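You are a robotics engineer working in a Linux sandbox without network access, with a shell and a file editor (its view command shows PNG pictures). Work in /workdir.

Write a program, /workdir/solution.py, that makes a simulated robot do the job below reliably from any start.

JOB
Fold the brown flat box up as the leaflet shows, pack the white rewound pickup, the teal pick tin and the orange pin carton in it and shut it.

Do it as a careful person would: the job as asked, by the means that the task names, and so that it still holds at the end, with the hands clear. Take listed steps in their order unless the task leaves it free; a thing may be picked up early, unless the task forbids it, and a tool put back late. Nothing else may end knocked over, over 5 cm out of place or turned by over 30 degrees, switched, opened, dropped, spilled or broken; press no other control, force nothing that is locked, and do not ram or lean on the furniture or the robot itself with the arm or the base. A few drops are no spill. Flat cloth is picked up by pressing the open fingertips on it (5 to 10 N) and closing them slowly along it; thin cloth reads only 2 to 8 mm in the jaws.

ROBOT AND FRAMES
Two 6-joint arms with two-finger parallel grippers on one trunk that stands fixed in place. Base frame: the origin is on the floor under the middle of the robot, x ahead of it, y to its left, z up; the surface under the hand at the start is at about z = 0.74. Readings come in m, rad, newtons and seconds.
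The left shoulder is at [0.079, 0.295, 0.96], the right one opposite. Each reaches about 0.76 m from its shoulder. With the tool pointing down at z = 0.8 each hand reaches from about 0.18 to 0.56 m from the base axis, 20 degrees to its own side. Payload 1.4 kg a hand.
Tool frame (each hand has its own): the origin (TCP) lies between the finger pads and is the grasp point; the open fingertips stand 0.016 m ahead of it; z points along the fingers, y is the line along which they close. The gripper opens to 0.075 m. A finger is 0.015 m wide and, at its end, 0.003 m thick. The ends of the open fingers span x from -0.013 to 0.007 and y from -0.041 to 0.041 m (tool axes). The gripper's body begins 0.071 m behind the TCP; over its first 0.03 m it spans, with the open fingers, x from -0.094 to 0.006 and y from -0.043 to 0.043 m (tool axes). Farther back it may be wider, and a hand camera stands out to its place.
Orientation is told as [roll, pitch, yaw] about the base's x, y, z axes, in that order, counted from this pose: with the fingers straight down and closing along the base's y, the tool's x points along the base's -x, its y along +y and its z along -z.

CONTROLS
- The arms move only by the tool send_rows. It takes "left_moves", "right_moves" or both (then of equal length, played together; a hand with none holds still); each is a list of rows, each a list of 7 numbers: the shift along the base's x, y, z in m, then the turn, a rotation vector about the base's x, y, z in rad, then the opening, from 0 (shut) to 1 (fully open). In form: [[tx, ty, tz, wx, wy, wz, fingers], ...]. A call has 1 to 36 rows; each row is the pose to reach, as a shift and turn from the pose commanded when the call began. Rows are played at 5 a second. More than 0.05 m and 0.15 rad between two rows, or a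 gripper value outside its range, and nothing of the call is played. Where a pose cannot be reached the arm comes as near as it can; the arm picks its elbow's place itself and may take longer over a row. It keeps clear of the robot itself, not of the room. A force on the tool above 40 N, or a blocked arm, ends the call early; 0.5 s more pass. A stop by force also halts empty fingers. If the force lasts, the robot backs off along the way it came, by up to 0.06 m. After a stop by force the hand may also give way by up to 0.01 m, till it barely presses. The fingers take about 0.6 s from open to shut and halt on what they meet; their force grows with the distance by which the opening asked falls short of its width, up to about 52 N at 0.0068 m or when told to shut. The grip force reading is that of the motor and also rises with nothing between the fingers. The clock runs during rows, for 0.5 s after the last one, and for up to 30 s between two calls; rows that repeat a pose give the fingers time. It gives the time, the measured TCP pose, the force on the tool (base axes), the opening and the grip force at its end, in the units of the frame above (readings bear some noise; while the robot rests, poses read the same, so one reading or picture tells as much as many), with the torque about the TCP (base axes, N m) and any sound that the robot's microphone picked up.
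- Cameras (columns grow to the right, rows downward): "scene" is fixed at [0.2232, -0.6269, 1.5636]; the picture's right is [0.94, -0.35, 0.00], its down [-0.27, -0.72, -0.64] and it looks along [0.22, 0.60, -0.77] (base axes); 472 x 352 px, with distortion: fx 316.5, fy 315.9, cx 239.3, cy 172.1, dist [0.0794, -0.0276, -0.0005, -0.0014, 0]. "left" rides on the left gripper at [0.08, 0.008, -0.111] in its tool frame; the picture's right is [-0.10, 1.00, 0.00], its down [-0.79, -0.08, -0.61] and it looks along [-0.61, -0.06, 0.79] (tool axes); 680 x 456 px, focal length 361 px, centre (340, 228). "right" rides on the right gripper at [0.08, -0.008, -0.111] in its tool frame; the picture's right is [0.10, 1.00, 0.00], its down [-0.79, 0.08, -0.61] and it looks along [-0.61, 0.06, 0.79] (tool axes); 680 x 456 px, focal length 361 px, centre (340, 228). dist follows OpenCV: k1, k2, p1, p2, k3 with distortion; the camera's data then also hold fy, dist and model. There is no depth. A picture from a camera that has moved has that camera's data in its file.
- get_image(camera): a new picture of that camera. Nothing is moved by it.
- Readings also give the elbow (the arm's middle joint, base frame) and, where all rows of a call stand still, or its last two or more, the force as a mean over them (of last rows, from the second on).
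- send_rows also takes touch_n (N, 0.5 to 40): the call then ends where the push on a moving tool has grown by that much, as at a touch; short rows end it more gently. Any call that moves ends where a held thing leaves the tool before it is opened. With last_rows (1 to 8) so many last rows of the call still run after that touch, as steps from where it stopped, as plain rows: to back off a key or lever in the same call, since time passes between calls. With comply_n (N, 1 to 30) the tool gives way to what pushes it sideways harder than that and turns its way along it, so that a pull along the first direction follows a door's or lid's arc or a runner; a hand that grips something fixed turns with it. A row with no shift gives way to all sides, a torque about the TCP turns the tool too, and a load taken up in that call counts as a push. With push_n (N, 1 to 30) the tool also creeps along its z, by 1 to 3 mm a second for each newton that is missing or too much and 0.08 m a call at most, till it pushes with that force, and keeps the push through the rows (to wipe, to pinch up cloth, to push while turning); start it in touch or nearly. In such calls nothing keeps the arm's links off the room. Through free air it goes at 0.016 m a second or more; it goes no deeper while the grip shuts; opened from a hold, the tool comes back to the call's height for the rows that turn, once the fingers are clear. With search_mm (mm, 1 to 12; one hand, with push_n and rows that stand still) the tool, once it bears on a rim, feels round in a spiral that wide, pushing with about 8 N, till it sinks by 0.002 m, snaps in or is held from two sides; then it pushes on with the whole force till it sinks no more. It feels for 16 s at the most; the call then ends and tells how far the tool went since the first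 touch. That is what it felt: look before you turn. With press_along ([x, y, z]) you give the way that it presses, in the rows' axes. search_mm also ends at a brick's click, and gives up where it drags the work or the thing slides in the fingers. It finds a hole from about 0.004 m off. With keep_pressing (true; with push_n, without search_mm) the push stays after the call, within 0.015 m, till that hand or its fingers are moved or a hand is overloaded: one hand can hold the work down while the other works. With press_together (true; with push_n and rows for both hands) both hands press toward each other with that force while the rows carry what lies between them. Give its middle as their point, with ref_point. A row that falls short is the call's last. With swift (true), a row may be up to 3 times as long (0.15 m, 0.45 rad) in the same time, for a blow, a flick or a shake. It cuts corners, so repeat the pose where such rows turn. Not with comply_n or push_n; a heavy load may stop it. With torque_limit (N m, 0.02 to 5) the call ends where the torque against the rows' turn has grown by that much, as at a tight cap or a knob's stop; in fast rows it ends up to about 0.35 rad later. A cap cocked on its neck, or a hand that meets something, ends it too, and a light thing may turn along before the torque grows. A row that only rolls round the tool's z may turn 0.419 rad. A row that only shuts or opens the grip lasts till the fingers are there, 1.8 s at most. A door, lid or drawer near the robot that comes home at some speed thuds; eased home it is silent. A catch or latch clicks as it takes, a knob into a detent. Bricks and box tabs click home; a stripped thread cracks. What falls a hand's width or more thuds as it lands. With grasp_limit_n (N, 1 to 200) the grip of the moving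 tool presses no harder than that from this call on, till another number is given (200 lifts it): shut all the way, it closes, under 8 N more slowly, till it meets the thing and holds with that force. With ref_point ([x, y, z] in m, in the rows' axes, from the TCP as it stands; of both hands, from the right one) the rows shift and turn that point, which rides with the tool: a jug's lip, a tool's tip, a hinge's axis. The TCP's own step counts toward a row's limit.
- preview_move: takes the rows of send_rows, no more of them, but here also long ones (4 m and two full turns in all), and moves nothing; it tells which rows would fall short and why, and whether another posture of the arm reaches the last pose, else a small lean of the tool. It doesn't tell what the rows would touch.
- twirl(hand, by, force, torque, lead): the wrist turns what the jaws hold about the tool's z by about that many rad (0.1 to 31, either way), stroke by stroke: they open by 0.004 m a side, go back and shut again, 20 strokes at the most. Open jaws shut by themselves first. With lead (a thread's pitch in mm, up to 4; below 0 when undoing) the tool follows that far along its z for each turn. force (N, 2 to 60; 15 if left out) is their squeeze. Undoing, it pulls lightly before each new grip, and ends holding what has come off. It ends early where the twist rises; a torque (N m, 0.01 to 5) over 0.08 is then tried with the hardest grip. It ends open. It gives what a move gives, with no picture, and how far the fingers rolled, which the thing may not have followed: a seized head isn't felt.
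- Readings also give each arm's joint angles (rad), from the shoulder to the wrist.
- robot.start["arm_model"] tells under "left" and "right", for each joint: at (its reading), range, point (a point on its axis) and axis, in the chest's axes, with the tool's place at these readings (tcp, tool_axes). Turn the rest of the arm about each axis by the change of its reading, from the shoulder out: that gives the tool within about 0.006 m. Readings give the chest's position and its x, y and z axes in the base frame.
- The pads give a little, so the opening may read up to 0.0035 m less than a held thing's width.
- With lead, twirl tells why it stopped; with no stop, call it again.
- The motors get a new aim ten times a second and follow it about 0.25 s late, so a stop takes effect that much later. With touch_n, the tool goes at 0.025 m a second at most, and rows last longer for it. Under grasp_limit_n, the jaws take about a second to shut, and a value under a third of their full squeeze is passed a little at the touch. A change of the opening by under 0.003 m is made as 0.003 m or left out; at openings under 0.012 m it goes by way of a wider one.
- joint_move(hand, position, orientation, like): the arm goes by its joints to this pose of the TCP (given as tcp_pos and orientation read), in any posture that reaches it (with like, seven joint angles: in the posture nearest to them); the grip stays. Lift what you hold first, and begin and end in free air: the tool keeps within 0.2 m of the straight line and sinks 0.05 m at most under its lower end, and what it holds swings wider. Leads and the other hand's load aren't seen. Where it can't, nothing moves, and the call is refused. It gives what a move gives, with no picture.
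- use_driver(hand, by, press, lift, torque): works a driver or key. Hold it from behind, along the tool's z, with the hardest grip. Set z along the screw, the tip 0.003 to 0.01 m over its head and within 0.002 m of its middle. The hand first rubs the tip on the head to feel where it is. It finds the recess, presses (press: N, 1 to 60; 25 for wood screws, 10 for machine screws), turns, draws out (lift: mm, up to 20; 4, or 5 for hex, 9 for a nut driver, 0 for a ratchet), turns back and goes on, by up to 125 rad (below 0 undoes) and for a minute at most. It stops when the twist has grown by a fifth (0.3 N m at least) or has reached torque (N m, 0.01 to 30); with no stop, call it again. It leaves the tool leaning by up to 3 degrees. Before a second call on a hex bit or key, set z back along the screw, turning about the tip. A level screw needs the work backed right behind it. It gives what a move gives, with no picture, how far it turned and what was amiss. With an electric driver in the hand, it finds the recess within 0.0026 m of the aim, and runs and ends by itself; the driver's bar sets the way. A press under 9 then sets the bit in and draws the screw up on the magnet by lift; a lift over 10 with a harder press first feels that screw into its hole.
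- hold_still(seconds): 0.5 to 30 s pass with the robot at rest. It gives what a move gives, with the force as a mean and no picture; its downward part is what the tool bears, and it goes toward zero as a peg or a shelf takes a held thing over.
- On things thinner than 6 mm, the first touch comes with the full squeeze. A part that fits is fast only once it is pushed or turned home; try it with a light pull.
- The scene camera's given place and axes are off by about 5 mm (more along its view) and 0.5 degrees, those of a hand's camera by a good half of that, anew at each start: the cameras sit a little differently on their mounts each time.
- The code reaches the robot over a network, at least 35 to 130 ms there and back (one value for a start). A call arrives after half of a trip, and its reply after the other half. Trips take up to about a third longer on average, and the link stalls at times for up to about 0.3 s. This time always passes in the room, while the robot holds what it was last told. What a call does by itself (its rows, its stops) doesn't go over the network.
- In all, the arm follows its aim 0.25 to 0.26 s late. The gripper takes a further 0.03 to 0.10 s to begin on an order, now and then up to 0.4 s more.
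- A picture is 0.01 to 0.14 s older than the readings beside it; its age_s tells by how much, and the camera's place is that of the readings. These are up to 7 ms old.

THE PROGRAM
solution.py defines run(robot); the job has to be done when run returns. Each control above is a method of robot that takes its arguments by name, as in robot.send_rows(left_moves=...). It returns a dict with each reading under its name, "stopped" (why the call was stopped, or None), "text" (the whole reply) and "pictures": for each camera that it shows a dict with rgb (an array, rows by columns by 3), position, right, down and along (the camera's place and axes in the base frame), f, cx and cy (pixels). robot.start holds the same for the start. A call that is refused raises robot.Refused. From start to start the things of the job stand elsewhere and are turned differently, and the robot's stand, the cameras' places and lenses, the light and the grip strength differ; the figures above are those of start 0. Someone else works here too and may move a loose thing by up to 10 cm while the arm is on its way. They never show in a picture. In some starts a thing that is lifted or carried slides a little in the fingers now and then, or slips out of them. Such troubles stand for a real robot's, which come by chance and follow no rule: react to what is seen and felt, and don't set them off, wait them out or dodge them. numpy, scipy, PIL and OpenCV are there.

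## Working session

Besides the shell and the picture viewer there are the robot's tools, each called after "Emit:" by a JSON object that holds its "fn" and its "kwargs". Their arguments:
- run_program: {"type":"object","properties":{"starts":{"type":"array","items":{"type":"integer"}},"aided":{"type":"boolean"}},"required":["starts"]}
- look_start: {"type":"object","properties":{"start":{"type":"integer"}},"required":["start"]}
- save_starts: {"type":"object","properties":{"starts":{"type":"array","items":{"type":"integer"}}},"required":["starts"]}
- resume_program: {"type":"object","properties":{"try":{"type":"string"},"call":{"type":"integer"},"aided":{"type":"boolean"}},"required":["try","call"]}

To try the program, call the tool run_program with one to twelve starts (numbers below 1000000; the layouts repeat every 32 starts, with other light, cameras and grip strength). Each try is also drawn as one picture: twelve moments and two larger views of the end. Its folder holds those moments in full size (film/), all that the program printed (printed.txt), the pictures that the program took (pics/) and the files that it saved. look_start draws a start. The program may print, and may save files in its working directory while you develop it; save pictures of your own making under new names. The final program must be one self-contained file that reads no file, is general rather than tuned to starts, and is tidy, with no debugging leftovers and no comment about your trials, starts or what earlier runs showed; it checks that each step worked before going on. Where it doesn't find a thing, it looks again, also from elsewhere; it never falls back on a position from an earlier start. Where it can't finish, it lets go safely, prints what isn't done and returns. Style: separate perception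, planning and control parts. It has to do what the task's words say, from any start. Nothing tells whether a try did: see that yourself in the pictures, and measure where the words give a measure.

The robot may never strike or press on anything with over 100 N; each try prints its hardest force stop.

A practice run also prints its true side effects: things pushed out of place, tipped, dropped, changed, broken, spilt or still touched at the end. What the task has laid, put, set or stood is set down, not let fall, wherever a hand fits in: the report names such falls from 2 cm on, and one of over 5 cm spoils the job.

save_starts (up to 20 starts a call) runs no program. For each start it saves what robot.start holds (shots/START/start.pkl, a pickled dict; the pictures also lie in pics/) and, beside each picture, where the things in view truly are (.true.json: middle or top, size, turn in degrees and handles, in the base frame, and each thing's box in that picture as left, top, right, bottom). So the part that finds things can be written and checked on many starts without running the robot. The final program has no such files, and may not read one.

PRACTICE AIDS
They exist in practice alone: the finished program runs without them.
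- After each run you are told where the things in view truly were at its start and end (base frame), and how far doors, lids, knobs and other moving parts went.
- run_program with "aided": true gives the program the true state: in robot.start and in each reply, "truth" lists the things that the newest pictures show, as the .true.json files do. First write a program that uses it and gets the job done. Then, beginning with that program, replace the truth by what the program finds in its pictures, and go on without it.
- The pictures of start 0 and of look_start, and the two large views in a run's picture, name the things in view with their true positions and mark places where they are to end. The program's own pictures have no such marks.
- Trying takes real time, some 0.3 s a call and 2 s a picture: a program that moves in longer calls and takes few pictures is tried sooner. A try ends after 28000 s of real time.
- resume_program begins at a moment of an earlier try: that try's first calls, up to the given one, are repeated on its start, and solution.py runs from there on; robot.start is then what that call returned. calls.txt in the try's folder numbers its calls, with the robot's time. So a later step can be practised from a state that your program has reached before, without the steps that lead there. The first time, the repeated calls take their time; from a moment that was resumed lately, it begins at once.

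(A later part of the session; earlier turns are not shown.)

```bash
cd /workdir; ls; wc -l dev/*.py
```

```text
dev
dev_bak1
dev_bak2
dev_bak3
dev_bak4
dev_bak5
dev_bak6
dev_bak7
dev_bak8
dev_bak9
pics
runs
shots
sol_v1_099.py
solution.py
start0
tmp
    29 dev/ba.py
    65 dev/base.py
    13 dev/build.py
    22 dev/cal1.py
    27 dev/clear.py
    14 dev/col.py
    57 dev/fake.py
    66 dev/flat.py
    17 dev/g1.py
    87 dev/h.py
    13 dev/k1.py
     6 dev/lg.py
    21 dev/m0.py
     9 dev/m1.py
    15 dev/m2.py
    11 dev/mont.py
   286 dev/p0_geo.py
   448 dev/p1_vis.py
   313 dev/p2_ctl.py
   692 dev/p3_job.py
   752 dev/p4_run.py
    16 dev/plot.py
    16 dev/r1.py
    16 dev/rd.py
    29 dev/stiff.py
    12 dev/synth.py
    12 dev/t_8.py
    15 dev/t_find.py
    36 dev/t_items.py
    18 dev/t_k.py
    34 dev/t_keys.py
    11 dev/t_near.py
     9 dev/t_read.py
    18 dev/t_survey.py
    12 dev/t_turn.py
    19 dev/top.py
     9 dev/trace.py
     8 dev/zoom.py
  3253 total
```

```bash
cd /workdir; cat dev/p0_geo.py
```

```text
"""Folds a flat mailer box, packs three small things in it and shuts it."""
import re
from collections import defaultdict
from functools import lru_cache
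from itertools import product

import cv2
import numpy as np
from scipy.ndimage import distance_transform_edt, gaussian_filter1d, map_coordinates
from scipy.optimize import least_squares
from scipy.spatial import cKDTree
from scipy.spatial.transform import Rotation

# ============================================================================
# Geometry: poses, the box, the hand and the arm
# ============================================================================

MM = 0.001
DEG = np.pi / 180
TABLE_Z = 0.74
CARD = 3 * MM
X, Y, Z = np.eye(3)
TOOL_DOWN = np.diag([-1.0, 1.0, -1.0])
HANDS = ("left", "right")


def turn(vector):
    """The matrix of a rotation vector."""
    return cv2.Rodrigues(np.asarray(vector, float).reshape(3, 1))[0]


def turn_vector(matrix):
    return Rotation.from_matrix(matrix).as_rotvec()


def pose(position=(0, 0, 0), rotation=None):
    result = np.eye(4)
    result[:3, 3] = position
    if rotation is not None:
        result[:3, :3] = rotation
    return result


def inverse(frame):
    return pose(-frame[:3, :3].T @ frame[:3, 3], frame[:3, :3].T)


def apply(frame, points):
    return np.asarray(points, float) @ frame[:3, :3].T + frame[:3, 3]


def about(point, vector):
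    """The motion that turns by a rotation vector about a point."""
    rotation = turn(vector)
    return pose(np.asarray(point) - rotation @ point, rotation)


def blend(first, second, share):
    swing = turn_vector(second[:3, :3] @ first[:3, :3].T)
    return pose(first[:3, 3] + share * (second[:3, 3] - first[:3, 3]), turn(share * swing) @ first[:3, :3])


def on_table(x, y, yaw):
    return pose((x, y, TABLE_Z), turn(yaw * Z))


def yaw_of(frame):
    return np.arctan2(frame[1, 0], frame[0, 0])


def wrap(angle, period=2 * np.pi):
    return (angle + period / 2) % period - period / 2


def unit(vector):
    return vector / np.linalg.norm(vector, axis=-1, keepdims=True)


def dot(first, second):
    return np.sum(first * second, -1)


class Panel:
    """One stiff piece of the blank, in the flat blank's frame (mm).

    The frame lies on the table under the middle of the box's floor: x runs to
    the right along the long walls and y toward the lid.
    """

    def __init__(self, parent, hinge, axis, outline, creases):
        self.parent = parent
        self.hinge = np.array([*hinge, 1.5]) * MM
        self.axis = np.array(axis, float)
        self.outline = np.array(outline, float) * MM
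        self.creases = creases


def make_panels():
    def both_halves(half):
        return half + [(-x, y) for x, y in half[::-1]]

    panels = {
        "floor": Panel(None, (0, 0), X, both_halves([(96.5, -56.6), (96.5, 56.6)]), (0, 1, 2, 3)),
        "front": Panel("floor", (0, -56.6), -X, both_halves([(98, -99.7), (98, -56.6)]), (1, 3)),
        "top": Panel("front", (0, -99.7), -X, both_halves([(94, -106.5), (94.3, -99.7)]), (1, 3)),
        "inner": Panel("top", (0, -106.5), -X, both_halves(
            [(36, -147.7), (38, -150.7), (69, -150.7), (71, -147.7), (91, -147.7), (94, -106.5)]), (5,)),
        "back": Panel("floor", (0, 56.6), X, both_halves([(96.5, 56.6), (96.5, 99.8)]), (1, 3)),
        "lid": Panel("back", (0, 99.8), X, both_halves([(92, 99.8), (92, 202.6)]), (0, 1, 2, 3)),
        "flap": Panel("lid", (0, 202.6), X, both_halves([(88, 202.6), (76, 238.2)]), (3,)),
    }
    for name, s in (("right", 1), ("left", -1)):
        def sided(outline, s=s):
            return [(s * x, y) for x, y in outline]

        panels[name + " side"] = Panel("floor", (s * 96.5, 0), -s * Y, sided(
            [(96.5, -53), (139.9, -53), (139.9, 53), (96.5, 53)]), (0, 2, 3))
        panels[name + " front ear"] = Panel(name + " side", (0, -53), -X, sided(
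            [(100, -53), (100, -109.1), (128.1, -109.1), (138, -89.4), (138, -53)]), (4,))
        panels[name + " back ear"] = Panel(name + " side", (0, 53), X, sided(
            [(99.6, 53), (99.6, 104.1), (128.1, 104.1), (138, 84.1), (138, 53)]), (4,))
        panels[name + " wing"] = Panel("lid", (s * 92, 0), -s * Y, sided(
            [(92, 107.9), (100.5, 109.6), (109.7, 116.1), (119.1, 129.2), (127.5, 145.4), (127.5, 183.1),
             (92, 196.8)]), (6,))
    return panels


PANELS = make_panels()
SLOTS = [np.array([(s * 35, -52.5), (s * 72, -52.5), (s * 72, -47.1), (s * 35, -47.1)]) * MM for s in (1, -1)]


def panel_frames(angles):
    """For each panel, the motion from its place in the flat blank to its folded place."""
    frames = {}
    for name, panel in PANELS.items():
        fold = about(panel.hinge, panel.axis * angles.get(name, 0.0))
        frames[name] = frames[panel.parent] @ fold if panel.parent else fold
    return frames


class Item:
    """A thing to pack, as a prism (mm): its outline, and the heights between which it shows its colour."""

    def __init__(self, length, width, rounding, coloured):
        angles = np.arange(0.5, 24) * np.pi / 12
        rim = np.c_[np.cos(angles), np.sin(angles)]
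        self.length, self.width, self.rounding = length, width, rounding
        self.outline = (np.sign(rim) * [length / 2 - rounding, width / 2 - rounding] + rounding * rim) * MM
        self.coloured = np.concatenate([np.c_[self.outline, np.full(24, height * MM)] for height in coloured])

    def surface(self):
        points = block((-self.length / 2, -self.width / 2, 0), (self.length / 2, self.width / 2, 17), 4)
        return points[self.distance(points) < 0.5 * MM]

    def distance(self, points):
        """From its outline, for points in its own frame."""
        beyond = np.abs(points[..., :2]) - (np.array([self.length, self.width]) / 2 - self.rounding) * MM
        return np.linalg.norm(np.maximum(beyond, 0), axis=-1) + np.minimum(beyond.max(-1), 0) - self.rounding * MM


ITEMS = {"pickup": Item(70, 18, 9, (13, 16)), "tin": Item(48, 48, 24, (10, 16)), "carton": Item(50, 34, 0, (0, 17))}


def finger_edges(width=0.0):
    """Points along the long edges of both fingers, in the tool's frame."""
    z = np.arange(16.0, -50.0, -1.0)
    slanted = np.interp(z, [-50, -45, -35, -20, 0, 16], [-98, -75, -52, -36, -17, -4])
    thickness = np.interp(z, [-60, -30, -10, 0, 16], [27, 14, 7, 5, 2.5])
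    return np.concatenate([np.c_[x, side * (y * MM + width / 2) / MM, z] * MM for side in (-1, 1)
                           for x in (slanted, 0 * z + 7) for y in (0 * z, thickness)])


def block(low, high, spacing):
    """Points all over the faces of a block (mm)."""
    axes = [np.linspace(a, b, max(2, int((b - a) / spacing) + 1)) for a, b in zip(low, high)]
    points = np.stack(np.meshgrid(*axes), -1).reshape(-1, 3)
    return points[((points == low) | (points == high)).any(1)] * MM


GRIPPER_BODY = block((-94, -55, -101), (6, 55, -71), 10)
WRIST_AND_CAMERA = np.r_[block((-74, -30, -260), (-14, 30, -101), 12), block((-14, -15, -150), (80, 15, -125), 12),
                         apply(pose((0.08, 0, -0.111), turn(-0.66 * Y)), block((-21, -29, -23), (21, 29, 3), 8))]


def hand_points(width):
    """Points all over a hand, in the tool's frame."""
    half = width / MM / 2 + 27
    return np.r_[finger_edges(width)[::3], block((-98, -half, -71), (7, half, -50), 10), GRIPPER_BODY, WRIST_AND_CAMERA]


def within(outline, points):
    """Which points lie inside a convex outline."""
    hull = cv2.convexHull(np.float32(outline / MM))[:, 0] * MM
    sides, offsets = np.roll(hull, -1, 0) - hull, points[:, None, :2] - hull
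    return (sides[:, 0] * offsets[..., 1] - sides[:, 1] * offsets[..., 0] >= 0).all(1)


def over_floor(box, point):
    return bool(within(PANELS["floor"].outline, apply(inverse(box), [point]))[0])


def outer_gap(name, frame, points):
    """The least distance of the points over a panel from its outer face."""
    local = apply(inverse(frame), points)
    over = within(PANELS[name].outline, local)
    return -local[over, 2].max() if over.any() else np.inf


class Chain:
    """Forward and inverse kinematics of one arm, as its motors reckon them."""

    JOINTS = [0, 1, 3, 4, 5, 6]
    BEAM_FACE, BEAM_LEVEL, BEAM_HALF, SHOULDER = 0.138, 0.823, 0.02, 0.034
    BODY_BALLS = np.array([(82, -126, 46), (-26, -90, 72)]) * MM  # x, z and radius, in the tool's frame
    FINGER_BALLS = np.array([(-65, -76, 68), (-16, -50, 56), (-5, -1, 40)]) * MM

    def __init__(self, start, hand):
        model = start["arm_model"][hand]
        chest = np.array(start["chest position"])
        self.home = np.array(model["at"])[self.JOINTS]
        self.limits = np.array(model["range"])[self.JOINTS]
        self.points = np.array(model["point"])[self.JOINTS] + chest
        self.axes = unit(np.array(model["axis"])[self.JOINTS])
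        self.tool = pose(np.array(model["tcp"]) + chest,
                         Rotation.from_matrix(np.array(model["tool_axes"]).T).as_matrix())
        self.drift = np.zeros(3)  # From the told to the true place of a hand that is near the chest.

    def links(self, joints):
        """The tool's pose and a point and the direction of each joint's axis."""
        frame, points, axes = np.eye(4), [], []
        for point, axis, change in zip(self.points, self.axes, joints - self.home):
            points.append(apply(frame, point))
            axes.append(frame[:3, :3] @ axis)
            frame = frame @ about(point, axis * change)
        return frame @ self.tool, np.array(points), np.array(axes)

    def forward(self, joints):
        return self.links(joints)[0]

    def solve(self, goal, joints):
        """The joint angles nearest to the goal, and by how much they miss it."""
        for _ in range(30):
            tool, points, axes = self.links(joints)
            error = np.r_[goal[:3, 3] - tool[:3, 3], 0.2 * turn_vector(goal[:3, :3] @ tool[:3, :3].T)]
            if np.abs(error).max() < 2e-5:
                break
            jacobian = np.vstack([np.cross(axes, tool[:3, 3] - points).T, 0.2 * axes.T])
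            step = np.linalg.solve(jacobian.T @ jacobian + 1e-5 * np.eye(6), jacobian.T @ error)
            joints = np.clip(joints + step * min(1.0, 0.4 / np.abs(step).max()), *self.limits.T)
        return joints, np.linalg.norm(error)

    def margin(self, joints):
        return np.minimum(joints - self.limits[:, 0], self.limits[:, 1] - joints).min()

    def slack(self, tools, width=0.0):
        """For many true poses of the tool, about how far (m) each is from the end of the reach and from the chest."""
        across, fingers, place = tools[..., :3, 0], tools[..., :3, 2], tools[..., :3, 3]
        wrist = place - 0.1663 * fingers - 0.044 * across - [*self.points[0, :2], self.points[1, 2]]
        outward = unit(wrist * [1, 1, 0])
        sideways = np.cross(Z, outward)
        link = unit(fingers - dot(fingers, sideways)[..., None] * sideways)
        span = wrist - 0.074 * link - 0.02 * outward
        length = np.linalg.norm(span, axis=-1)
        forearm = np.arctan2(dot(span, outward), span[..., 2]) + 0.24 + np.arccos(
            np.clip((length ** 2 - 0.0061) / (0.5044 * length), -1, 1))
        pitch = wrap(np.arctan2(dot(link, outward), link[..., 2]) - forearm)
        roll = np.arccos(np.clip(dot(across, np.cross(sideways, link)), -1, 1))
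        return np.min([0.51 - length, 0.15 * (1.5 - np.abs(pitch)), 0.15 * (2.0 - roll),
                       self.off_chest(pose(-self.drift) @ tools, width)], 0)

    def off_chest(self, tools, width):
        """For many poses that the tool is told, how far the hand stays from the robot's own body."""
        margins = []
        for (x, z, radius), spread in [*product(self.BODY_BALLS, [0]), *product(self.FINGER_BALLS, (-0.47, 0.47))]:
            centre = (tools[..., :3, 3] + x * tools[..., :3, 0] + z * tools[..., :3, 2]
                      + spread * np.asarray(width)[..., None] * tools[..., :3, 1])
            ahead, aside = centre[..., 0] - self.BEAM_FACE, np.abs(centre[..., 2] - self.BEAM_LEVEL) - self.BEAM_HALF
            beam = np.where(ahead > 0, np.hypot(ahead, np.maximum(aside, 0)), np.maximum(ahead, aside))
            shoulder = np.linalg.norm(centre[..., :2] - self.points[0, :2], axis=-1) - self.SHOULDER
            margins.append(np.minimum(beam, shoulder) - radius)
        return np.min(margins, 0)

    def way_off_chest(self, tool, width):
        """The least shift that keeps the hand off the robot's body."""
        gap, *nearby = self.off_chest(np.array([pose(shift) @ tool for shift in (0 * X, MM * X, MM * Y, MM * Z)]), width)
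        return max(3 * MM - gap, 0) * unit(np.array(nearby) - gap)
```

```bash
cd /workdir; cat dev/p3_job.py | head -360
```

```text
from p2_ctl import *  # DEV
# ============================================================================
# Planning: hand paths in the box's frame, in mm, degrees and newtons
# ============================================================================

SIDE_OF = {"left": -1, "right": 1}
OTHER = {"left": "right", "right": "left"}
SHUT_FINGERS = finger_edges()
UPRIGHT = 91.0


def cos_sin(degrees):
    return np.cos(degrees * DEG), np.sin(degrees * DEG)


def parked(hand):
    side = SIDE_OF[hand]
    return Way(hand_pose((0.29, -side * 0.32, 0.94), side * 0.3), 0.0)


def within_reach(chain, view, resort):
    """The pose nearest to a view, on the way to a comfortable one, that the arm reaches."""
    poses = [blend(view, resort, share) for share in np.arange(0, 1.01, 0.05)]
    return poses[int(np.argmax(chain.slack(np.array(poses), OPENING) > 0.012))]


def survey_views(chain, hand, centre):
    """Views of the blank and of the table round it, in postures that differ in every joint."""
    out = -SIDE_OF[hand]
    x, y = np.clip(centre[0], 0.35, 0.47), centre[1]
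    views = [hand_pose((x - 0.07, y + out * 0.03, 0.92)),
             hand_pose((x - 0.06, y + out * 0.03, 0.87), -out * 0.3, (-0.35, 0)),
             hand_pose((x - 0.04, y - out * 0.04, 0.87), out * 0.7, (0, out * 0.3)),
             hand_pose((x - 0.03, y + out * 0.10, 0.89), -out * 0.9, (0, out * 0.15)),
             hand_pose((x + 0.03, y + out * 0.08, 0.89), -out * 1.5),
             hand_pose((x - 0.10, y + out * 0.19, 0.92), -out * 0.1, (0.3, 0))]
    return [Way(within_reach(chain, view, hand_pose((0.33, out * 0.2, 0.9))), OPENING) for view in views]


def box_view(chain, hand, box, spot, width=0.0):
    """A view across the box from the hand's own side, with the fingertips at a spot (mm)."""
    out = -SIDE_OF[hand]
    tip = apply(box, np.array(spot) * MM * (-out * np.sign(-box[1, 0]), 1, 1))
    view = hand_pose(tip, wrap(yaw_of(box) + np.pi / 2, np.pi) - out * np.pi / 2)
    return Way(within_reach(chain, view, hand_pose((0.34, out * 0.15, tip[2]), -out * 1.0)), width)


def search_points(last):
    """Where to look for an item, beginning round the place where it was last seen."""
    ring = last + np.array([(0, 0, 0), (-0.09, 0, 0), (0, 0.1, 0), (0, -0.1, 0)])
    grid = [np.array([x, y, TABLE_Z]) for x, y in product((0.25, 0.42), (-0.3, -0.12, 0.12, 0.3))]
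    return [*ring, *sorted(grid, key=lambda point: np.linalg.norm(point - last))]


def table_view(chain, hand, point):
    """A view of the table round a point."""
    outward = unit((point - chain.points[0]) * (1, 1, 0))
    view = hand_pose((*(point - 0.015 * outward)[:2], TABLE_Z + 0.18), np.arctan2(outward[1], outward[0]))
    resort = hand_pose((*(chain.points[0] + 0.33 * outward)[:2], TABLE_Z + 0.18), yaw_of(view) + np.pi, -0.2 * outward[:2])
    return Way(within_reach(chain, view, resort), OPENING)


class Site:
    """The box's place, with an extra lean of the hand and a shift toward the lid that ease the reach."""

    def __init__(self, box, ease=(0.0, 0.0, 0.0)):
        self.box, self.ease = box, np.array(ease, float)

    def way(self, tip, heading=0.0, lean=(0.0, 0.0), effort=(0.0, 0.0, 0.0), width=0.0, finger=0.0, tilt=0.0):
        """A waypoint for a fingertip. At heading 0 the fingers' slanted edges face the lid.

        After its lean, the hand's top is tilted toward the box's front.
        """
        tip = (tip + self.ease[2] * Y) * MM
        hand = about(tip, tilt * DEG * X) @ hand_pose(tip, (heading + 90) * DEG, (self.ease[:2] + lean) * DEG, finger * MM)
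        return Way(self.box @ hand, width * MM, self.box[:3, :3] @ np.array(effort, float))

    def lifted(self, height):
        return Site(pose(height * MM * Z) @ self.box, self.ease)

    def tip_of(self, arm, finger=0.0):
        return apply(inverse(self.box) @ arm.tool, TIP + finger * MM * Y) / MM

    def against(self, name, angles, spot, heading=0.0, lean=(0.0, 0.0), push=0.0, gap=0.0):
        """The shut fingers on a panel's outer face, with their tips over a spot of the flat blank."""
        frame = panel_frames({key: angle * DEG for key, angle in angles.items()})[name]
        tip, inward = apply(frame, np.array([*spot, 0.0]) * MM) / MM, frame[:3, 2]
        fingers = apply(self.way(tip, heading, lean).pose, SHUT_FINGERS)
        shift = min(outer_gap(name, self.box @ frame, fingers) / MM, 0.0) - gap
        return self.way(tip + shift * inward, heading, lean, push * inward)


def raised(way, height):
    return Way(pose(height * MM * Z) @ way.pose, way.width, way.effort)


def steps(first, last, size):
    return np.linspace(first, last, int(round(abs(last - first) / size)) + 1)


class Hold:
    """The other hand's shut fingers, which press the box on the mat and lean away from the working hand."""

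    SPOTS = {  # step: spot, force, heading, lean outward and forward
        "side": ((50, 0, 2), 17, 0, (20, 0)),
        "front ear": ((55, 140, 2), 12, 0, (20, -10)),
        "back ear": ((55, -10, 2), 12, 0, (20, 0)),
        "catch": ((30, 2, 2), 17, 30, (28, 0)),
        "roll": ((40, 16, 2), 16, 32, (25, 0)),
        "wing": ((50, 150, 2), 17, 0, (20, -22)),
        "shut": ((86, -49, 47), 14, -56, (37, -10)),
    }

    def __init__(self, site, hand, step):
        (x, y, self.level), self.force, heading, lean = self.SPOTS[step]
        side = SIDE_OF[hand]
        self.site, self.hand, self.spot = site, hand, np.array([side * x, y])
        self.heading, self.lean = side * heading, (side * lean[0], lean[1])

    def over(self, height, shift=(0.0, 0.0)):
        return self.site.way((*(self.spot + shift), height), self.heading, self.lean)

    def down(self, counter=(0.0, 0.0)):
        return self.site.way((*self.spot, self.level), self.heading, self.lean, (*counter, -self.force))

    def set_down(self):
        """They touch before they press, since the told pose of a pressing hand lies aside of its true one."""
        return [self.over(100), self.over(self.level + 10), self.over(self.level - 2), self.down()]

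    def lift_off(self, *outward):
        side = SIDE_OF[self.hand]
        return [self.over(self.level)] + [self.over(self.level + 1.2 * shift, (side * shift, 0)) for shift in outward]

    def bears(self, arm):
        return self.site.tip_of(arm)[2] > self.level - 14


class Flap:
    """A side or a wing that lies flat, to be folded up and over by one hand's shut fingers."""

    KINDS = {  # hinge, depth, the crease's moment, the press on the edge, the peak angle, the usual lean
        "side": ((96.5, 0), 43.4, 180, 15, 160, 0),
        "wing": ((92, 166), 35.5, 210, 17, 164, -22),
    }
    BESIDE, CATCH = 15.0, 38.0

    def __init__(self, site, hand, kind):
        hinge, self.depth, self.moment, self.press, self.peak, lean = self.KINDS[kind]
        self.site, self.lean = site, np.array([0, lean])
        self.hinge, self.inward = np.array([SIDE_OF[hand] * hinge[0], hinge[1], 1.5]), -SIDE_OF[hand] * X
        self.edge = 0.27 * self.press - self.depth  # Where the pressing fingertips read, since the arm gives unseen.

    def way(self, ahead, up, lean=0.0, effort=(0.0, 0.0)):
        return self.site.way(self.hinge + ahead * self.inward + up * Z, 0.0, self.lean - lean * self.inward[:2],
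                             effort[0] * self.inward + effort[1] * Z)

    def tip(self, arm):
        return self.site.tip_of(arm)

    def place_of(self, arm):
        offset = self.tip(arm) - self.hinge
        return offset @ self.inward, offset[2]

    def gap(self, arm):
        """How far the fingertips are short of where they would be if they pressed on the flat panel's edge."""
        return self.edge - self.place_of(arm)[0]

    def sliding(self, gap, up, press=0.0, down=0.0):
        """The upright fingers beside the flat panel's edge."""
        return self.way(self.edge - gap, up - 1.5, 0, (press, -down))

    def caught(self, start, angle):
        """The free edge sticks to the fingertips by friction and goes with them along its arc."""
        c, s = cos_sin(angle)
        lift, press = self.moment / self.depth * min(1.0, angle / 20), self.press - 1
        return self.way(start[0] + self.depth * (1 - c), start[1] + self.depth * s, 0,
                        (press * c + lift * s, lift * c - press * s))

    def turned(self, start, arm):
        """The angle by which the fingertips have gone round the hinge."""
        ahead, up = np.subtract(self.place_of(arm), start)
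        return np.arctan2(up, self.depth - ahead) / DEG

    def on_edge(self, angle, share, lean=28.0):
        """The free edge rests on the leaning fingers' face, pressed toward the hinge so that it doesn't slip."""
        (c, s), (lean_c, lean_s) = cos_sin(angle), cos_sin(lean)
        above_tip = np.interp(angle, [30, 60], [9, 15])
        half, lift = 2.5 + 0.16 * above_tip, share * self.moment / self.depth
        press = share * np.interp(angle, [20, 65], [6, 0])
        return self.way(-self.depth * c - 1.5 * s + above_tip * lean_s - half * lean_c,
                        self.depth * s - 1.5 * c - above_tip * lean_c - half * lean_s,
                        lean, (lift * s + press * c, lift * c - press * s))

    def on_face(self, angle, push=0.0):
        """The fingertips push on the outer face."""
        c, s = cos_sin(angle)
        lean, radius = np.interp(angle, [80, 110], [28, 10]), self.depth - np.interp(angle, [110, 150], [15, 10])
        stand_off = 1.5 + 2.5 * abs(cos_sin(angle + lean - 90)[0])
        return self.way(-radius * c - stand_off * s, radius * s - stand_off * c, lean, (push * s, push * c))

    def hook_and_turn(self, rest):
        """Gets under the edge of a panel that rests at an angle, and takes it far past upright.

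        The crease resists fully only from about twice that angle on.
        """
        def share(angle):
            return np.interp(angle, [35, 60], [0.85, 0.65]) * np.clip((angle - rest) / (0.9 * rest), 0, 1)

        push = self.moment / (self.depth - 8)
        return ([self.sliding(self.BESIDE, 0.6 * self.depth), self.way(-self.depth - 10, 4, 28), self.on_edge(17, 0)]
                + [self.on_edge(angle, share(angle)) for angle in steps(21, 75, 6)]
                + [self.on_face(angle, share(angle) * push) for angle in steps(80, 130, 12)]
                + [self.on_face(angle, np.interp(angle, [130, self.peak], [share(130) * push, 14]))
                   for angle in steps(135, self.peak, 6)])

    def let_back(self):
        return [self.on_face(angle) for angle in steps(self.peak - 10, 70, 20)] + [self.way(-25, 75, 20)]


def ear_way(site, hand, end, angle, push=0.0):
    """The shut fingers low on a standing ear, leaning away from it so that they don't tilt the side."""
    side = SIDE_OF[hand]
    if end == "back":
        heading, lean = 0.0, (side * np.interp(angle, [60, 120], [24, -4]), 0.0)
    else:
        c, s = cos_sin(np.clip(angle, 0, 50))
        heading, lean = -side * np.clip(angle, 0, 50), (side * 20 * c, -20 * s)
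    return site.against(f"{hand} {end} ear", {f"{hand} side": 88, f"{hand} {end} ear": angle},
                        (side * 108, 91 if end == "back" else -92), heading, lean, push)


def ear_grip(site, hand, angle, width=0.0):
    """The jaws on a front ear's faces, which the wrist can follow from about half of its way on.

    The site's lean toward the lid becomes one along the ear. Near the slot in the floor, the side is
    tilted outward a little, which keeps the ear's end out of it.
    """
    side, (c, s), along = SIDE_OF[hand], cos_sin(angle), 2 * max(site.ease[1], 0)
    folds = {f"{hand} side": np.interp(angle, [78, 88, 110, 130], [89, 85, 85, 88]), f"{hand} front ear": angle}
    return Site(site.box).way(folded(f"{hand} front ear", (side * 118, -83, 1.5), **folds), side * (180 - angle),
                              (side * along * s, along * c), width=width)


class Front:
    """The front wall with its top and the inner wall, which are raised together and then rolled in."""

    HINGE, MOMENT, RADIUS, JAWS, BESIDE = -56.6, 330.0, 75.0, 72.0, 11.0
    press = 7.0

    def __init__(self, site, hand):
        self.site, self.side = site, SIDE_OF[hand]
        self.inward = -self.side * X

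    def by_edge(self, angle, gap, up, effort):
        """The pad of the outer finger faces the inner wall's side edge, so much above it.

        The hand is nearly upright for the first bite; after that it is canted so that the other finger stays off the card.
        """
        (c, s), cant = cos_sin(angle), np.interp(angle, [2, 12], [6, 17]) - min(up, 0)
        tip = (self.side * (91.7 + gap - 0.33 * effort[0]), self.HINGE - 6 - self.RADIUS * c + up * s, self.RADIUS * s + up * c)
        return self.site.way(tip, -self.side * (3 + cant * s), (self.side * cant * c, 0),
                             np.array(effort) * (-self.side, 1, 1), self.JAWS, -self.side * self.JAWS / 2)

    def tip(self, arm):
        return self.site.tip_of(arm, -self.side * self.JAWS / 2)

    def gap(self, arm):
        """How far that pad is short of where it would be if it pressed on the edge."""
        return self.side * self.tip(arm)[0] - 87.0

    def sliding(self, gap, up, press=0.0, down=0.0):
        return raised(self.by_edge(0, gap, 0, (press, 0, -down)), up)

    def caught(self, angle, up, press=press, away=0.0):
        """The edge sticks to the pad and goes with it along its arc."""
        c, s = cos_sin(angle)
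        lift = 0.8 * self.MOMENT / self.RADIUS * min(1.0, angle / 14) * (press > 0)
        return self.by_edge(angle, away, up, (press, lift * s, lift * c))

    def behind(self, y, z, effort=(0.0, 0.0), width=0.0):
        """The jaws across the wall, with the tip of the finger that is nearer to the lid at a point."""
        return self.site.way((self.side * 36, y, z), self.side * 90, (self.side * 20, 0), (0, *effort), width,
                             -self.side * width / 2)

    def pushed_up(self, angle, push=0.0):
        c, s = cos_sin(angle)
        return self.behind(self.HINGE - 91 * c - 1.5 * s - 4.7, 91 * s - 1.5 * c - 12, (push * s, push * c))

    def rolled(self, roll, push, slack=None):
        """A fingertip on the inner wall's face. With slack, the other finger is that far from the front wall."""
        top = min(max(roll / 2, roll - 12), 90)
        frame = panel_frames({"front": 91 * DEG, "top": top * DEG, "inner": (roll - top) * DEG})["inner"]
        _, y, z = apply(frame, np.array([0, -139.5, 0]) * MM) / MM
        y -= 2.5 * np.clip((100 - roll) / 20, 0, 1)
        effort = push * frame[1:3, 2] * (np.clip((90 - roll) / 30, 0, 1), 1)
        return self.behind(y, z, effort, 0.0 if slack is None else max(0.0, y + 58.1 + slack))

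    def astride(self, z, width, down_force=0.0):
        return self.behind(-53.2 + width / 2, z, (0, -down_force), width)

    def on_top(self, z, down_force=0.0):
        """The shut fingertips aslant across the finished wall's top."""
        return self.site.way((self.side * 30, -52, z), self.side * 50, (self.side * 8, 0), (0, 0, -down_force))


def clamp_way(site, hand, height, width, down_force=0.0):
    """The jaws across the finished front wall, near the hand's own end of it."""
    side = SIDE_OF[hand]
    return site.way((side * 62, -53.2, height), side * 90, (side * 28, 0), (0, 0, -down_force), width)


def carrying_way(site, hand, height, width):
    """The jaws across the standing side that is at the hand's own end of the box."""
    return site.way((SIDE_OF[hand] * 96.5, 8, height), width=width)


def lifting_way(site, hand, height, width=0.0, cant=0.0):
    """The same for a box that lies the wrong way round, canted by as much as the crease gives under its weight."""
    return site.way((-SIDE_OF[hand] * 96.5, 8, height), 180, (-SIDE_OF[hand] * cant, 0), width=width)


def facing(box):
    """The box's pose, turned half round if its lid points toward the robot. Floor and sides are alike in both."""
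    return box if box[0, 1] > 0 else box @ pose(rotation=turn(np.pi * Z))


def ready_way(box, hand):
    """Beside the box and well above it, from where the hand can go to any step."""
    return Site(facing(box)).way((SIDE_OF[hand] * 190, -20, 125), 0, (SIDE_OF[hand] * 15, -8))


def folded(name, point, **angles):
    """Where a point of the flat blank goes when the given folds are made."""
    return apply(panel_frames({key: angle * DEG for key, angle in angles.items()})[name], np.array(point) * MM) / MM


def backed_off(way, distance):
    return Way(way.pose @ pose(-distance * MM * Z), way.width, way.effort)


class Lid:
    """The back wall with the lid and its flap."""

    FLAP_PEAK = 126.0

    def __init__(self, site, hand):
        self.site, self.side = site, SIDE_OF[hand]

    def by_wing(self, angle, width, lift=0.0, out=0.0):
        """The jaws across a standing wing, which pivots in them while it is carried round the back wall's foot."""
        c, s = cos_sin(angle)
        return backed_off(self.site.way(folded("lid", (self.side * 88, 165, 17), back=angle), 0, (-self.side * 8, 0),
                                        (0, -lift * s, lift * c), width, tilt=20 + 0.4 * angle), out)

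    def by_flap(self, back, lid, flap, width, out=0.0):
        """The jaws on the flap's faces, coming in aslant from the hand's side."""
        tip = folded("flap", (self.side * 42, 211, 1.5), back=back, lid=lid, flap=flap)
        return backed_off(self.site.way(tip, self.side * 90, (self.side * 40, 0), width=width,
                                        tilt=back + lid + flap - 90), out)
```

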